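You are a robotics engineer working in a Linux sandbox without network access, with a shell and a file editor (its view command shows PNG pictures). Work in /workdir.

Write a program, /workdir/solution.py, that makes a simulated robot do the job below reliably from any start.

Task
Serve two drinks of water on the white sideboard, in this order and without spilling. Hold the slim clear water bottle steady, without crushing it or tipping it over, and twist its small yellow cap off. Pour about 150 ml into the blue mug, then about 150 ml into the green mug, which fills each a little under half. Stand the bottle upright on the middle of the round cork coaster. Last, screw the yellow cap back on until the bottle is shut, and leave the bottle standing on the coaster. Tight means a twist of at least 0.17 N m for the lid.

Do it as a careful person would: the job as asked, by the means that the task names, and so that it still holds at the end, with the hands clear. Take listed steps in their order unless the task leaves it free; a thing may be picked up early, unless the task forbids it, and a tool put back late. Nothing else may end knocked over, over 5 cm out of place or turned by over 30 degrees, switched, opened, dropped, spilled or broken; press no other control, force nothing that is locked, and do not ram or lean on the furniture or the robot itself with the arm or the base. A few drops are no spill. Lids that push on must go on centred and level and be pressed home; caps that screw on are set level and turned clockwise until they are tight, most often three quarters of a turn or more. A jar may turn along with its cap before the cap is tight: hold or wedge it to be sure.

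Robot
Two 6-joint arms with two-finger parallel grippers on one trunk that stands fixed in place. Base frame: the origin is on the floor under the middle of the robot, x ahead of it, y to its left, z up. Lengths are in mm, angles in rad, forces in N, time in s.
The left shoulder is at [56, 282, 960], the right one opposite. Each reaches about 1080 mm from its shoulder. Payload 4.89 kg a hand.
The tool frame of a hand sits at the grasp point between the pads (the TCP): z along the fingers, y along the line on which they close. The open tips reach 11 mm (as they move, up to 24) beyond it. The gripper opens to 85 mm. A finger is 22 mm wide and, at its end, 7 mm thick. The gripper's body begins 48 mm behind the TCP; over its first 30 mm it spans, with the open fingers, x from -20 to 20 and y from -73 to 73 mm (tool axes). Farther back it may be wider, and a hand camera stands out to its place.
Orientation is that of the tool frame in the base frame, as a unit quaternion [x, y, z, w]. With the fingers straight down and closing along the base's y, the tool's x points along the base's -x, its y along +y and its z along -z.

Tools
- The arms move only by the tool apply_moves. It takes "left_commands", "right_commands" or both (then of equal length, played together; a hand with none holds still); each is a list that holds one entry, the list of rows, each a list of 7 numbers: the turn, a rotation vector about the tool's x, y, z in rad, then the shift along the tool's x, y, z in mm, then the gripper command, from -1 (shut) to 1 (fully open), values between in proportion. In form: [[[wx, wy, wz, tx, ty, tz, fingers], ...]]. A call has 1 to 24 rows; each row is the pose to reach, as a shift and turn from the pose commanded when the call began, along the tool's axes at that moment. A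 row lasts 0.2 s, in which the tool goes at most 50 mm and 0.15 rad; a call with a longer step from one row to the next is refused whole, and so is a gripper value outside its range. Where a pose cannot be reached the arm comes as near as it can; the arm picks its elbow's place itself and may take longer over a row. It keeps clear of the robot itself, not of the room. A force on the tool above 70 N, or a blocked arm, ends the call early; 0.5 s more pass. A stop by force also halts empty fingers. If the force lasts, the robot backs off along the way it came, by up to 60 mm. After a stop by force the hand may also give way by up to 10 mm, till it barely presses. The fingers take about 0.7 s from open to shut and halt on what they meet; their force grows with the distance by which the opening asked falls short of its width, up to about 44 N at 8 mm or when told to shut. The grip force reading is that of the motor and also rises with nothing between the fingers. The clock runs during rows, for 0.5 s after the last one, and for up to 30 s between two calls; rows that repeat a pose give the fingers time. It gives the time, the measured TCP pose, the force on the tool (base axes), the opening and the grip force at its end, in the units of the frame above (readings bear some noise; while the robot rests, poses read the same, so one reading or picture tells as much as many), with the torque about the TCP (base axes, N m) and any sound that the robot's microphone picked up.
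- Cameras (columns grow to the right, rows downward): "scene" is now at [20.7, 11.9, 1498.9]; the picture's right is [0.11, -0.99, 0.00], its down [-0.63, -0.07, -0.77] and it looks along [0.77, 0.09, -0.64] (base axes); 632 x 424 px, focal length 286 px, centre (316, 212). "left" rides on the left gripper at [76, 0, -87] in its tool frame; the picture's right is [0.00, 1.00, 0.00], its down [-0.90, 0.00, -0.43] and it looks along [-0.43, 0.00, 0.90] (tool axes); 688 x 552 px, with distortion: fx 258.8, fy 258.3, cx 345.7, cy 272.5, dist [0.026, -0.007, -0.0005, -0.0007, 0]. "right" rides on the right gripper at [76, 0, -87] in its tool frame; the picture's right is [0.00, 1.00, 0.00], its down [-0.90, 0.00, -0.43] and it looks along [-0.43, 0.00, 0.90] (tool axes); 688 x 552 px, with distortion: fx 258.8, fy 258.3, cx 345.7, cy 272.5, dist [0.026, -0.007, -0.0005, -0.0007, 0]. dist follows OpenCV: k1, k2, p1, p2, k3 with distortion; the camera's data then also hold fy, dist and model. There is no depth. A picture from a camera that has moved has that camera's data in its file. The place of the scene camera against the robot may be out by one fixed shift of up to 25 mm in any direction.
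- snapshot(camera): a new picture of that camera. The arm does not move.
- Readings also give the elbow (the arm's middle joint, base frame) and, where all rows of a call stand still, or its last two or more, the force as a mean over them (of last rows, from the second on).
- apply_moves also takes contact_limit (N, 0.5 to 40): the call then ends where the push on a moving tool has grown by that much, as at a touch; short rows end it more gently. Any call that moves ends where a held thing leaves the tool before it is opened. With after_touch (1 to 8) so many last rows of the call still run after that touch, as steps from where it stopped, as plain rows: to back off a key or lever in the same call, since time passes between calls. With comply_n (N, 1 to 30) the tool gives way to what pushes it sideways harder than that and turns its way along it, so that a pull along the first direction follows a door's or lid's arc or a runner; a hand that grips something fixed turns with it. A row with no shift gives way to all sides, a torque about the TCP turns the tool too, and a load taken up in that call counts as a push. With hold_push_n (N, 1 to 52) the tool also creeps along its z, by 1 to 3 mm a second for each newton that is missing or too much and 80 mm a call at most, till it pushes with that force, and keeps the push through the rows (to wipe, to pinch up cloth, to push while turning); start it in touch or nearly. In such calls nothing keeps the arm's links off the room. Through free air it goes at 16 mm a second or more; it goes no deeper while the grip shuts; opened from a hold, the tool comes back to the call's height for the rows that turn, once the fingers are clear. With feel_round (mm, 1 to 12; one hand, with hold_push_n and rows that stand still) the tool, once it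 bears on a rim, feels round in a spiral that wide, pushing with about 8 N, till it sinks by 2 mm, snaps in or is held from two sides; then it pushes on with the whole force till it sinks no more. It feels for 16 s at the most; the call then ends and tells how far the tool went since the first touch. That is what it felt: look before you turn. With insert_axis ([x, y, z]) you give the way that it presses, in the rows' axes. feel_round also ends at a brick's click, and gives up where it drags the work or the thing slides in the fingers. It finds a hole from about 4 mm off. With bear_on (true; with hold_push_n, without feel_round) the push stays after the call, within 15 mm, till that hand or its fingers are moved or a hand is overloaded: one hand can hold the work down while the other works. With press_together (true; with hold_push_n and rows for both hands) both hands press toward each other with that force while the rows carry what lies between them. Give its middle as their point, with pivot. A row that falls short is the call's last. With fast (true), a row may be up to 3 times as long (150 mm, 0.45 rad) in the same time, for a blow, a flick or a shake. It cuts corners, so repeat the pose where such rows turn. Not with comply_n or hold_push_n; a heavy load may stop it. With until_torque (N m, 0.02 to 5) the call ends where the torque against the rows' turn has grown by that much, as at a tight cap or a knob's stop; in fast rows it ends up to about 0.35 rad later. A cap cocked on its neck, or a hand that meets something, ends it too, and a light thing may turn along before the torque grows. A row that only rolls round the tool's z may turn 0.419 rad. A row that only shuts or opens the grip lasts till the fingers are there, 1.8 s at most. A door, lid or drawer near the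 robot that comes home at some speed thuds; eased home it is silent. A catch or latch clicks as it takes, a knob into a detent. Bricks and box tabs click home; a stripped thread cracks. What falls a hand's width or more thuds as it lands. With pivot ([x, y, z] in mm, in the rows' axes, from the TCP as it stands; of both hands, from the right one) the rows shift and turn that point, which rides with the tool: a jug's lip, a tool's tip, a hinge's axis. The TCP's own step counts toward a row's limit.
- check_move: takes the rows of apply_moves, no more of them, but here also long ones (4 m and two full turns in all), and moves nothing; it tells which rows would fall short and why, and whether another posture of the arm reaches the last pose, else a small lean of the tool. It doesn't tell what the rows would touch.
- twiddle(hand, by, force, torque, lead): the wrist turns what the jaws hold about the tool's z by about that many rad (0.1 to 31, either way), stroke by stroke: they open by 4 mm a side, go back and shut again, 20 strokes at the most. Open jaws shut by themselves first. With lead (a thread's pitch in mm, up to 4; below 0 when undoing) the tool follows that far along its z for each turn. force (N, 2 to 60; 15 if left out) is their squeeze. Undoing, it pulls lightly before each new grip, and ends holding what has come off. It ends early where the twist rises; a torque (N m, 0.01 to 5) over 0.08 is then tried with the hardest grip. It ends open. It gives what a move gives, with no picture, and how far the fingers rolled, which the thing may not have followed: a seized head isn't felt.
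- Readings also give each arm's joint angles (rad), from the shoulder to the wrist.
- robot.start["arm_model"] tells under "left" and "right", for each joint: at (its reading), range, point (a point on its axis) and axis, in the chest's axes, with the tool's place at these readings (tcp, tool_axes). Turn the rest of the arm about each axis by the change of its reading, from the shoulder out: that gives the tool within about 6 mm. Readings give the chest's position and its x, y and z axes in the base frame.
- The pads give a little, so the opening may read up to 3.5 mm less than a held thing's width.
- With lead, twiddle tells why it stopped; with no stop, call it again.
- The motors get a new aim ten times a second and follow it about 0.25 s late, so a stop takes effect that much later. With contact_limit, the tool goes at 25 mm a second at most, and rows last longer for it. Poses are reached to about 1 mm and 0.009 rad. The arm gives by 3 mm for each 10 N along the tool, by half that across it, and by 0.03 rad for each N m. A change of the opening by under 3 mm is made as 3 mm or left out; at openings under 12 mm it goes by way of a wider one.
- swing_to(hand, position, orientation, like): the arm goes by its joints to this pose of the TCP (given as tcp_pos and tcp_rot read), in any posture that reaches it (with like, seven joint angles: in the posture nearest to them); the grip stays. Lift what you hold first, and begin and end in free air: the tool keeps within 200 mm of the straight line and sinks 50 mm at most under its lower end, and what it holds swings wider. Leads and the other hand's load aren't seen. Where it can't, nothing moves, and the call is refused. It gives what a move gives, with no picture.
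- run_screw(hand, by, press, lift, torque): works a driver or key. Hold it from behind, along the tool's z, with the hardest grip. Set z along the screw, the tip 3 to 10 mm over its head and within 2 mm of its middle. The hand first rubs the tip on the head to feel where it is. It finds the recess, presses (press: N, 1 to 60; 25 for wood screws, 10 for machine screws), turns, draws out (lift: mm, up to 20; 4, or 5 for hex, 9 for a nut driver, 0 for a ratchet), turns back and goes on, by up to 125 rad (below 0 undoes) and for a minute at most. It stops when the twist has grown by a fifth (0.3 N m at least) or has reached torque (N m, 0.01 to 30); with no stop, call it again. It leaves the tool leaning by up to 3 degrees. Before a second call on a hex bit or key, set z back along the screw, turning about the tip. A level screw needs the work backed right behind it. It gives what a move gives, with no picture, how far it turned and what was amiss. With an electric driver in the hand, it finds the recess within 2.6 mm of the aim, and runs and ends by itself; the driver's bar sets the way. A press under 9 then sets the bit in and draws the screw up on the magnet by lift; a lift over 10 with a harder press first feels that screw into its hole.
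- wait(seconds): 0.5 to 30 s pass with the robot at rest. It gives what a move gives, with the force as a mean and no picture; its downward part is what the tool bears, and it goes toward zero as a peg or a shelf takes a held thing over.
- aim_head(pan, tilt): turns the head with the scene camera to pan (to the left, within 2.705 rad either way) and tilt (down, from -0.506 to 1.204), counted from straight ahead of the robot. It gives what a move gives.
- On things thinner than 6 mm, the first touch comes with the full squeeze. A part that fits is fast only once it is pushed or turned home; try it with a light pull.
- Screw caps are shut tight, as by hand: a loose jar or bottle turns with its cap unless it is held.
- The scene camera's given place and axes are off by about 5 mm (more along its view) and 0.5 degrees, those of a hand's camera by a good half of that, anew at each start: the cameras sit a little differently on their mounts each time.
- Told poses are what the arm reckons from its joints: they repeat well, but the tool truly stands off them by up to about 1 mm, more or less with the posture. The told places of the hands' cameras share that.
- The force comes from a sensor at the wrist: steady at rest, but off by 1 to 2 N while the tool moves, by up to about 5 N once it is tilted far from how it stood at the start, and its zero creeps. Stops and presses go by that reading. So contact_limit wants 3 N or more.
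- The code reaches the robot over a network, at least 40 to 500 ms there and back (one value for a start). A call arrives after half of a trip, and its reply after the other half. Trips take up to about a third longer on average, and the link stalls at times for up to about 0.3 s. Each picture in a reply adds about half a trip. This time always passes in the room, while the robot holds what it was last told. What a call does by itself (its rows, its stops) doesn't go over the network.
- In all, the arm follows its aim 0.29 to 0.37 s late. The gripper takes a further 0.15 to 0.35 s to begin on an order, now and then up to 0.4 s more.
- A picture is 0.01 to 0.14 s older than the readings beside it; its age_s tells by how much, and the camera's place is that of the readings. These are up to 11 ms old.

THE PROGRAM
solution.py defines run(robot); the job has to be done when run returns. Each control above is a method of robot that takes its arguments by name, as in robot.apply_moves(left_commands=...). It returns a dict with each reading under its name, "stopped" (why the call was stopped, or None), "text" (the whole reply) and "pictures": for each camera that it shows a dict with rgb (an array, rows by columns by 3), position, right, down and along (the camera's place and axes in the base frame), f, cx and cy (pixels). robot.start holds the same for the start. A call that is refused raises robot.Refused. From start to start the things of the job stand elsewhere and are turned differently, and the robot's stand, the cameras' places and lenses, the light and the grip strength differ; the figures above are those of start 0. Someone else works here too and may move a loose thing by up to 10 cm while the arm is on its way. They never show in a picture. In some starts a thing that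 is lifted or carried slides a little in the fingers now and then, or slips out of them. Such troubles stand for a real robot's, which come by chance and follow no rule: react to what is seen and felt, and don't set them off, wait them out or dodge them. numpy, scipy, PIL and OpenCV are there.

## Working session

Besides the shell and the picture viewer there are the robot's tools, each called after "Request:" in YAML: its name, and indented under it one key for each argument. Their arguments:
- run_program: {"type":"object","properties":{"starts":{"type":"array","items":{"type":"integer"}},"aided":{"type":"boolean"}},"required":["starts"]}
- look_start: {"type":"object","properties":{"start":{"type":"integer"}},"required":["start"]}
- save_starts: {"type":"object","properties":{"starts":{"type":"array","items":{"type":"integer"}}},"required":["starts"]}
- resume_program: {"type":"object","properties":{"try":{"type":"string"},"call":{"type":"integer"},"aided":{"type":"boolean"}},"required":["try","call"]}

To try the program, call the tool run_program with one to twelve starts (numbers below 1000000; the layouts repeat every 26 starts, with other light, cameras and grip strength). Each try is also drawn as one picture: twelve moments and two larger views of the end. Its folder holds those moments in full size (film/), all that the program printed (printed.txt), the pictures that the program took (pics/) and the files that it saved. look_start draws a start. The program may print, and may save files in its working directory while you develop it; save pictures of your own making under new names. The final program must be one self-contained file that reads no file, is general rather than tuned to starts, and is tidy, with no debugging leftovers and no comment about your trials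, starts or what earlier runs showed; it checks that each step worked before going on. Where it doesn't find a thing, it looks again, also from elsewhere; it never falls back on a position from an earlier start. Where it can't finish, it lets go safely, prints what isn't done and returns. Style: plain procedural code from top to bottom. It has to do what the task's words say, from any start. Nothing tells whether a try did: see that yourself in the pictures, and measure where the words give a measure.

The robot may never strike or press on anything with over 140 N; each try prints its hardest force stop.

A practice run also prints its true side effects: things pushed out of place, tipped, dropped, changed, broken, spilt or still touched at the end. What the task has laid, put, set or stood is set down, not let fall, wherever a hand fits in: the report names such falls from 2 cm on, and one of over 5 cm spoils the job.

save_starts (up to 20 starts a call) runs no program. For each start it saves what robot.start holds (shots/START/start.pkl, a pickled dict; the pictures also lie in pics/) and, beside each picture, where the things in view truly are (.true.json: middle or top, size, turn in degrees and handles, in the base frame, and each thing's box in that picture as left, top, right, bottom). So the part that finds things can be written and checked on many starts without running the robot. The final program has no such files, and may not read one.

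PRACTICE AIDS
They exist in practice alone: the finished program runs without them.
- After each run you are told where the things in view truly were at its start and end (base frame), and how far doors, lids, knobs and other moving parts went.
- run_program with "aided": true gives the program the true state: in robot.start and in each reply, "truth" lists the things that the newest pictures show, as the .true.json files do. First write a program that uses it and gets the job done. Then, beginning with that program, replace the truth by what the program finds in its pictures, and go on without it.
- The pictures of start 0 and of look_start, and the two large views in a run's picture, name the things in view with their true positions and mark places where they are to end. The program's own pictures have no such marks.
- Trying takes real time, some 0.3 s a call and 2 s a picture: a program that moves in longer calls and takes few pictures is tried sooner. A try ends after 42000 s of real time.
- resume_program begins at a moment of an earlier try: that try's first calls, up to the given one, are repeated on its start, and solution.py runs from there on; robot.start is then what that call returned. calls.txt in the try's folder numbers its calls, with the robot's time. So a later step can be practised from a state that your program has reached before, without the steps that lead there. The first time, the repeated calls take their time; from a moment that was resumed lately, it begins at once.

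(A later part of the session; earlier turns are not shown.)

Request:
run_program:
  starts: [1024,1025,1026,1027,1028,1029,1030,1031,1032,1033,1034,1035]

```text
start 1024: the program ran to its end; ended at 414 s after 165 calls; force stops 0; side effects: none; picture: runs/062_start1024/film.png
truly, at the start (base frame, mm): still water bottle middle [973.0, 284.0, 925.0], turned 49.0 degrees; mug middle [965.0, 139.0, 866.0], turned -155.0 degrees; mug middle [693.0, -1.0, 866.0], turned 109.0 degrees; coaster middle [774.0, -261.0, 822.0], turned 82.0 degrees
truly, at the end (base frame, mm): still water bottle middle [774.0, -260.0, 931.0], turned 42.0 degrees; mug middle [965.0, 139.0, 866.0], turned -155.0 degrees; mug middle [693.0, -1.0, 866.0], turned 109.0 degrees; coaster middle [775.0, -262.0, 822.0], turned 82.0 degrees; water jug middle [813.0, -667.0, 924.0], turned -91.0 degrees; flask cup middle [942.0, -669.0, 1051.0], turned -91.0 degrees; lid middle [774.0, -260.0, 1035.0], turned 125.0 degrees
truly, parts that move: spray bottle trigger turns from 0 (shut) to 20 (open) degrees: -0 at the start, -0 to -0 on the way, -0 at the end; top sideboard drawer slides from 0 (shut) to 338 (open) mm: 0 at the start, 0 to 0 on the way, 0 at the end
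The blue mug holds about 152 ml.
The green mug holds about 144 ml.

start 1025: the program ran to its end; ended at 399 s after 182 calls; force stops 0; side effects: none; picture: runs/062_start1025/film.png
truly, at the start (base frame, mm): still water bottle middle [799.0, 325.0, 930.0], turned 59.0 degrees; mug middle [971.0, 262.0, 871.0], turned -42.0 degrees; mug middle [765.0, -20.0, 871.0], turned -98.0 degrees; coaster middle [729.0, -249.0, 826.0], turned -136.0 degrees; lid middle [799.0, 325.0, 1033.0], turned 59.0 degrees
truly, at the end (base frame, mm): still water bottle middle [726.0, -248.0, 936.0], turned 29.0 degrees; mug middle [971.0, 262.0, 871.0], turned -42.0 degrees; mug middle [765.0, -20.0, 871.0], turned -98.0 degrees; coaster middle [729.0, -250.0, 826.0], turned -136.0 degrees; water jug middle [781.0, -558.0, 928.0], turned -88.0 degrees; lid middle [726.0, -248.0, 1039.0], turned 80.0 degrees; flask cup middle [982.0, -618.0, 1055.0], turned -88.0 degrees
truly, parts that move: spray bottle trigger turns from 0 (shut) to 20 (open) degrees: -0 at the start, -0 to -0 on the way, -0 at the end; top sideboard drawer slides from 0 (shut) to 338 (open) mm: 0 at the start, 0 to 0 on the way, 0 at the end
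The blue mug holds about 150 ml.
The green mug holds about 155 ml.

start 1026: the program ran to its end; ended at 668 s after 333 calls; force stops 0; side effects: none; picture: runs/062_start1026/film.png
truly, at the start (base frame, mm): still water bottle middle [930.0, 1.0, 925.0], turned 83.0 degrees; mug middle [798.0, -79.0, 866.0], turned 177.0 degrees; mug middle [766.0, -243.0, 866.0], turned 33.0 degrees; coaster middle [643.0, -565.0, 822.0], turned 141.0 degrees; lid middle [898.0, -414.0, 926.0], turned -91.0 degrees; teapot lid middle [833.0, -631.0, 948.0], turned -96.0 degrees
truly, at the end (base frame, mm): still water bottle middle [641.0, -566.0, 931.0], turned 16.0 degrees; mug middle [798.0, -79.0, 866.0], turned 177.0 degrees; mug middle [766.0, -243.0, 866.0], turned 33.0 degrees; coaster middle [644.0, -565.0, 822.0], turned 138.0 degrees; lid middle [641.0, -566.0, 1035.0], turned -92.0 degrees; spray bottle trigger middle [917.0, -149.0, 1044.0], turned to -0.0 degrees (shut 0.0, open 20.0)
truly, parts that move: spray bottle trigger turns from 0 (shut) to 20 (open) degrees: -0 at the start, -0 to -0 on the way, -0 at the end; top sideboard drawer slides from 0 (shut) to 338 (open) mm: 0 at the start, 0 to 0 on the way, 0 at the end
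Trouble: the bottle slid down as it was lifted
Trouble: the bottle slid down as it was lifted
The blue mug holds about 149 ml.
The green mug holds about 147 ml.

start 1027: the program ran to its end; ended at 571 s after 271 calls; force stops 0; side effects: none; picture: runs/062_start1027/film.png
truly, at the start (base frame, mm): still water bottle middle [876.0, 370.0, 934.0], turned 105.0 degrees; mug middle [711.0, 351.0, 875.0], turned -12.0 degrees; mug middle [828.0, 28.0, 875.0], turned -157.0 degrees; coaster middle [772.0, -280.0, 830.0], turned 157.0 degrees
truly, at the end (base frame, mm): still water bottle middle [771.0, -277.0, 940.0], turned -101.0 degrees; mug middle [711.0, 351.0, 875.0], turned -12.0 degrees; mug middle [868.0, -22.0, 875.0], turned -155.0 degrees; coaster middle [773.0, -279.0, 830.0], turned 152.0 degrees; lid middle [771.0, -277.0, 1043.0], turned -173.0 degrees
truly, parts that move: spray bottle trigger turns from 0 (shut) to 20 (open) degrees: -0 at the start, -0 to -0 on the way, -0 at the end; top sideboard drawer slides from 0 (shut) to 338 (open) mm: 0 at the start, 0 to 0 on the way, 0 at the end; left sideboard door turns from 0 (shut) to 108 (open) degrees: 0 at the start, 0 to 0 on the way, 0 at the end
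The blue mug holds about 158 ml.
The green mug holds about 146 ml.

start 1028: the program ran to its end; ended at 354 s after 169 calls; force stops 0; side effects: none; picture: runs/062_start1028/film.png
truly, at the start (base frame, mm): still water bottle middle [914.0, 91.0, 921.0], turned 64.0 degrees; mug middle [736.0, 115.0, 862.0], turned -168.0 degrees; mug middle [820.0, -108.0, 862.0], turned 0.0 degrees; coaster middle [789.0, -217.0, 817.0], turned -177.0 degrees
truly, at the end (base frame, mm): still water bottle middle [787.0, -217.0, 927.0], turned 121.0 degrees; mug middle [736.0, 115.0, 862.0], turned -168.0 degrees; mug middle [820.0, -108.0, 862.0], turned 0.0 degrees; coaster middle [789.0, -217.0, 817.0], turned -177.0 degrees; water jug middle [756.0, -694.0, 919.0], turned -94.0 degrees; lid middle [787.0, -217.0, 1030.0], turned 153.0 degrees; sugar bowl lid middle [782.0, -535.0, 851.0], turned -4.0 degrees; sugar bowl middle [782.0, -535.0, 847.0], turned -4.0 degrees
truly, parts that move: spray bottle trigger turns from 0 (shut) to 20 (open) degrees: -0 at the start, -0 to -0 on the way, -0 at the end; top sideboard drawer slides from 0 (shut) to 338 (open) mm: 0 at the start, 0 to 0 on the way, 0 at the end
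The blue mug holds about 151 ml.
The green mug holds about 153 ml.

start 1029: the program ran to its end; ended at 436 s after 215 calls; force stops 0; side effects: none; picture: runs/062_start1029/film.png
truly, at the start (base frame, mm): still water bottle middle [893.0, 354.0, 935.0], turned -5.0 degrees; mug middle [744.0, 26.0, 876.0], turned 5.0 degrees; mug middle [872.0, -118.0, 876.0], turned 2.0 degrees; coaster middle [798.0, -251.0, 832.0], turned 115.0 degrees
truly, at the end (base frame, mm): still water bottle middle [797.0, -250.0, 941.0], turned -34.0 degrees; mug middle [744.0, 26.0, 876.0], turned 5.0 degrees; mug middle [872.0, -118.0, 876.0], turned 2.0 degrees; coaster middle [798.0, -251.0, 832.0], turned 115.0 degrees; water jug middle [851.0, -582.0, 934.0], turned -85.0 degrees; lid middle [797.0, -250.0, 1045.0], turned 53.0 degrees
truly, parts that move: spray bottle trigger turns from 0 (shut) to 20 (open) degrees: -0 at the start, -0 to -0 on the way, -0 at the end; top sideboard drawer slides from 0 (shut) to 338 (open) mm: 0 at the start, 0 to 0 on the way, 0 at the end
The blue mug holds about 145 ml.
The green mug holds about 149 ml.
Trouble: the cap has slid in the fingers

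start 1030: the program ran to its end; ended at 363 s after 174 calls; force stops 0; side effects: none; picture: runs/062_start1030/film.png
truly, at the start (base frame, mm): still water bottle middle [747.0, 296.0, 928.0], turned 118.0 degrees; mug middle [865.0, 138.0, 869.0], turned 144.0 degrees; mug middle [731.0, 15.0, 869.0], turned 100.0 degrees; coaster middle [744.0, -178.0, 825.0], turned 132.0 degrees; lid middle [747.0, 296.0, 1032.0], turned 118.0 degrees
truly, at the end (base frame, mm): still water bottle middle [744.0, -179.0, 934.0], turned 98.0 degrees; mug middle [865.0, 138.0, 869.0], turned 144.0 degrees; mug middle [731.0, 15.0, 869.0], turned 100.0 degrees; coaster middle [744.0, -179.0, 825.0], turned 132.0 degrees; lid middle [744.0, -179.0, 1038.0], turned 141.0 degrees; water jug middle [830.0, -632.0, 927.0], turned -89.0 degrees
truly, parts that move: spray bottle trigger turns from 0 (shut) to 20 (open) degrees: -0 at the start, -0 to -0 on the way, -0 at the end; top sideboard drawer slides from 0 (shut) to 338 (open) mm: 0 at the start, 0 to 0 on the way, 0 at the end
The blue mug holds about 149 ml.
The green mug holds about 152 ml.

start 1031: the program ran to its end; ended at 399 s after 197 calls; force stops 0; side effects: none; picture: runs/062_start1031/film.png
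truly, at the start (base frame, mm): still water bottle middle [685.0, 441.0, 936.0], turned -127.0 degrees; mug middle [803.0, 301.0, 877.0], turned -168.0 degrees; mug middle [790.0, 140.0, 877.0], turned -131.0 degrees; coaster middle [868.0, -11.0, 832.0], turned 13.0 degrees; lid middle [685.0, 441.0, 1039.0], turned -127.0 degrees
truly, at the end (base frame, mm): still water bottle middle [869.0, -11.0, 942.0], turned -155.0 degrees; mug middle [803.0, 301.0, 877.0], turned -168.0 degrees; mug middle [790.0, 140.0, 877.0], turned -131.0 degrees; coaster middle [868.0, -11.0, 832.0], turned 13.0 degrees; spray bottle trigger middle [962.0, 173.0, 1055.0], turned to -0.0 degrees (shut 0.0, open 20.0); water jug middle [844.0, -476.0, 934.0], turned -84.0 degrees
truly, parts that move: spray bottle trigger turns from 0 (shut) to 20 (open) degrees: -0 at the start, -0 to -0 on the way, -0 at the end; top sideboard drawer slides from 0 (shut) to 338 (open) mm: 0 at the start, 0 to 0 on the way, 0 at the end
The blue mug holds about 150 ml.
The green mug holds about 155 ml.

start 1032: the program ran to its end; ended at 523 s after 273 calls; force stops 0; side effects: none; picture: runs/062_start1032/film.png
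truly, at the start (base frame, mm): still water bottle middle [634.0, 148.0, 933.0], turned -43.0 degrees; mug middle [675.0, -48.0, 874.0], turned -32.0 degrees; mug middle [848.0, 34.0, 874.0], turned 66.0 degrees; coaster middle [760.0, -198.0, 830.0], turned 166.0 degrees; lid middle [634.0, 149.0, 1037.0], turned -43.0 degrees; spray bottle trigger middle [928.0, -82.0, 1052.0], turned to -0.0 degrees (shut 0.0, open 20.0)
truly, at the end (base frame, mm): still water bottle middle [761.0, -196.0, 939.0], turned -26.0 degrees; mug middle [675.0, -48.0, 874.0], turned -32.0 degrees; mug middle [848.0, 34.0, 874.0], turned 66.0 degrees; coaster middle [761.0, -199.0, 830.0], turned 166.0 degrees; water jug middle [701.0, -704.0, 932.0], turned -93.0 degrees; sugar bowl lid middle [724.0, -545.0, 863.0], turned -3.0 degrees; sugar bowl middle [724.0, -545.0, 859.0], turned -3.0 degrees; teapot lid middle [875.0, -467.0, 956.0], turned -93.0 degrees; lid middle [761.0, -196.0, 1043.0], turned -37.0 degrees; flask cup middle [898.0, -768.0, 1059.0], turned -93.0 degrees
truly, parts that move: spray bottle trigger turns from 0 (shut) to 20 (open) degrees: -0 at the start, -0 to -0 on the way, -0 at the end; top sideboard drawer slides from 0 (shut) to 338 (open) mm: 0 at the start, 0 to 0 on the way, 0 at the end
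The blue mug holds about 157 ml.
The green mug holds about 144 ml.
Trouble: the cap has slid in the fingers
Trouble: the cap has slid in the fingers
Trouble: the cap has slid in the fingers

start 1033: the program ran to its end; ended at 326 s after 167 calls; force stops 0; side effects: none; picture: runs/062_start1033/film.png
truly, at the start (base frame, mm): still water bottle middle [720.0, 110.0, 923.0], turned 64.0 degrees; mug middle [875.0, 56.0, 864.0], turned -123.0 degrees; mug middle [856.0, -193.0, 864.0], turned 88.0 degrees; coaster middle [721.0, -91.0, 819.0], turned 102.0 degrees; lid middle [720.0, 110.0, 1026.0], turned 64.0 degrees
truly, at the end (base frame, mm): still water bottle middle [720.0, -90.0, 929.0], turned 51.0 degrees; mug middle [875.0, 56.0, 864.0], turned -123.0 degrees; mug middle [856.0, -193.0, 864.0], turned 88.0 degrees; coaster middle [721.0, -92.0, 819.0], turned 102.0 degrees; lid middle [720.0, -90.0, 1032.0], turned 92.0 degrees; teapot lid middle [896.0, -487.0, 945.0], turned -97.0 degrees; sugar bowl lid middle [741.0, -556.0, 853.0], turned -7.0 degrees; sugar bowl middle [741.0, -556.0, 849.0], turned -7.0 degrees
truly, parts that move: spray bottle trigger turns from 0 (shut) to 20 (open) degrees: -0 at the start, -0 to -0 on the way, -0 at the end; top sideboard drawer slides from 0 (shut) to 338 (open) mm: 0 at the start, 0 to 0 on the way, 0 at the end; kettle lid turns from 0 (shut) to 82 (open) degrees: -0 at the start, -0 to -0 on the way, -0 at the end
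The blue mug holds about 150 ml.
The green mug holds about 155 ml.

start 1034: the program ran to its end; ended at 346 s after 170 calls; force stops 0; side effects: none; picture: runs/062_start1034/film.png
truly, at the start (base frame, mm): still water bottle middle [839.0, 118.0, 935.0], turned -57.0 degrees; mug middle [1028.0, 167.0, 876.0], turned -28.0 degrees; mug middle [757.0, -208.0, 876.0], turned 59.0 degrees; coaster middle [730.0, -19.0, 831.0], turned -177.0 degrees; lid middle [839.0, 118.0, 1038.0], turned -57.0 degrees
truly, at the end (base frame, mm): still water bottle middle [730.0, -19.0, 941.0], turned -73.0 degrees; mug middle [1028.0, 167.0, 876.0], turned -28.0 degrees; mug middle [757.0, -208.0, 876.0], turned 59.0 degrees; coaster middle [731.0, -19.0, 831.0], turned -177.0 degrees; lid middle [730.0, -19.0, 1045.0], turned -32.0 degrees
truly, parts that move: spray bottle trigger turns from 0 (shut) to 20 (open) degrees: -0 at the start, -0 to -0 on the way, -0 at the end; top sideboard drawer slides from 0 (shut) to 338 (open) mm: 0 at the start, 0 to 0 on the way, 0 at the end; kettle lid turns from 0 (shut) to 82 (open) degrees: -0 at the start, -0 to -0 on the way, -0 at the end
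The blue mug holds about 149 ml.
The green mug holds about 151 ml.

start 1035: the program ran to its end; ended at 350 s after 180 calls; force stops 0; side effects: none; picture: runs/062_start1035/film.png
truly, at the start (base frame, mm): still water bottle middle [1013.0, 306.0, 923.0], turned 10.0 degrees; mug middle [877.0, 117.0, 864.0], turned 110.0 degrees; mug middle [874.0, -98.0, 864.0], turned 68.0 degrees; coaster middle [718.0, 12.0, 819.0], turned 92.0 degrees
truly, at the end (base frame, mm): still water bottle middle [720.0, 12.0, 929.0], turned -17.0 degrees; mug middle [877.0, 117.0, 864.0], turned 110.0 degrees; mug middle [874.0, -98.0, 864.0], turned 68.0 degrees; coaster middle [718.0, 12.0, 819.0], turned 91.0 degrees; lid middle [720.0, 12.0, 1032.0], turned 30.0 degrees
truly, parts that move: spray bottle trigger turns from 0 (shut) to 20 (open) degrees: -0 at the start, -0 to -0 on the way, -0 at the end; top sideboard drawer slides from 0 (shut) to 338 (open) mm: 0 at the start, 0 to 0 on the way, 0 at the end
The blue mug holds about 154 ml.
The green mug holds about 152 ml.
```

```bash
cd /workdir; ls runs/062_start1031/film | head -20 | tr '\n' ' '; ls runs/062_start1031/pics | tail -4 | tr '\n' ' '; python3 - <<'E'
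from PIL import Image, ImageDraw
import glob
W=Image.new('RGB',(1280,810))
for i,s in enumerate(range(1024,1036)):
    im=Image.open(f'runs/062_start{s}/film.png').convert('RGB').crop((20,600,620,1000))
    f=sorted(glob.glob(f'runs/062_start{s}/film/*'))
    f=[x for x in f if x.endswith('.png')]
    im=Image.open(f[11]).convert('RGB'); w,h=im.size
    im=im.crop((int(w*.3),int(h*.12),int(w*.8),int(h*.75))).resize((320,270))
    ImageDraw.Draw(im).text((4,4),str(s),fill='yellow')
    W.paste(im,(i%4*320,i//4*270))
W.save('/tmp/m.png')
E
```

```text
00_0s.png 01_17s.png 02_43s.png 03_69s.png 04_88s.png 05_132s.png 06_162s.png 07_196s.png 08_234s.png 09_292s.png 10_346s.png 11_399s.png 230_left.json 230_left.png 231_right.json 231_right.png 
```

View /workdir/runs/062_start1027/film.png

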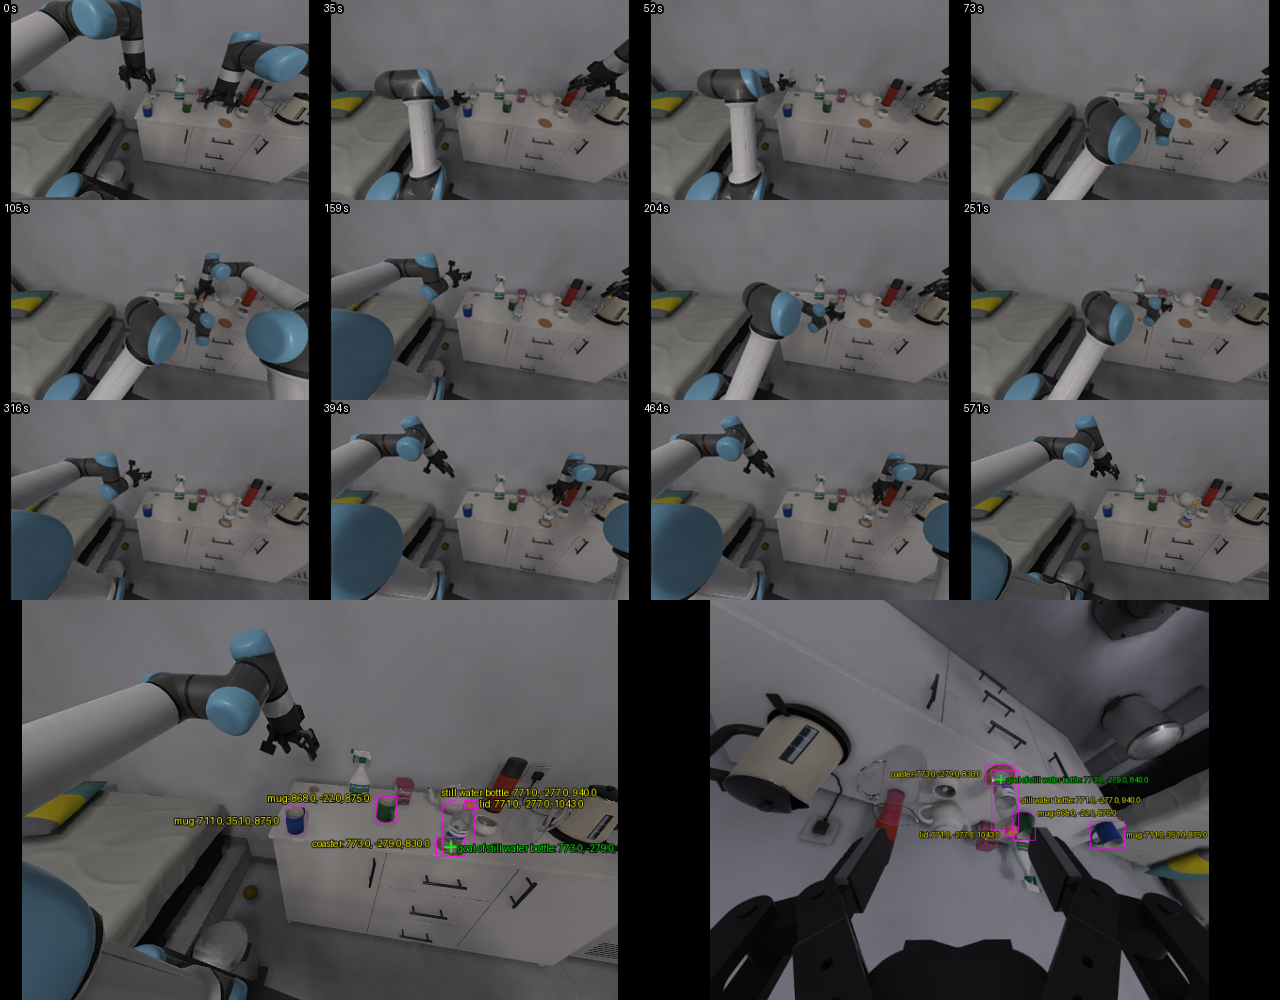

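View /tmp/m.png

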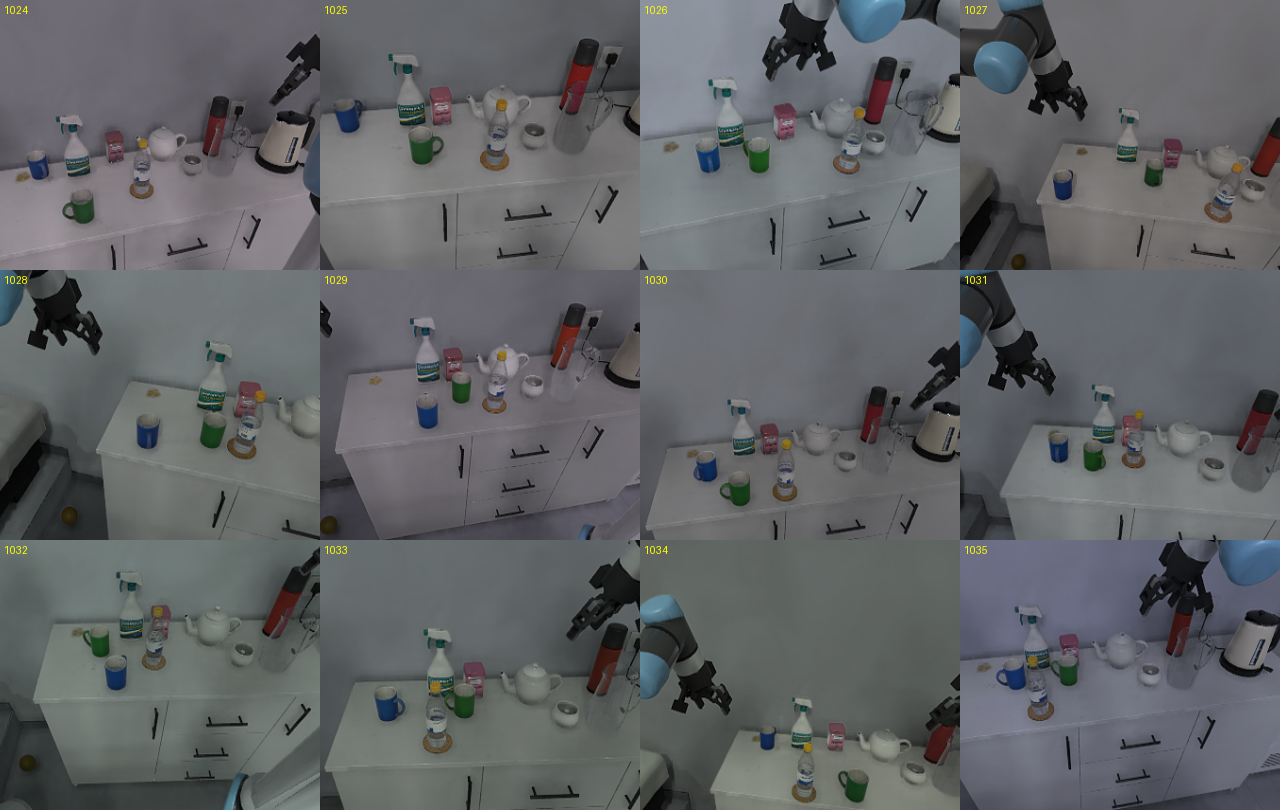

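```bash
cd /workdir && cmp solution.py /tmp/solution_062.py && echo same; grep -n "^import\|^from" solution.py; grep -c "print(" solution.py; grep -n "print(" solution.py | cut -c1-130; cat runs/062_start10*/printed.txt | grep -c "Not done\|not to be seen"
```

```text
same
6:import itertools
7:import re
9:import cv2
10:import numpy as np
11:from scipy.ndimage import map_coordinates
12:from scipy.optimize import least_squares
13:from scipy.spatial.transform import Rotation, Slerp
4
1333:        print(f"The level in the {name} is not to be seen; going by the bottle's tilt.")
1345:    print(f"The {name} holds about {job['served'][name]:.0f} ml.")
1692:        print(f"Trouble: {trouble}")
1717:        print("Not done:", ", ".join(step[0] for step in steps))
0
```

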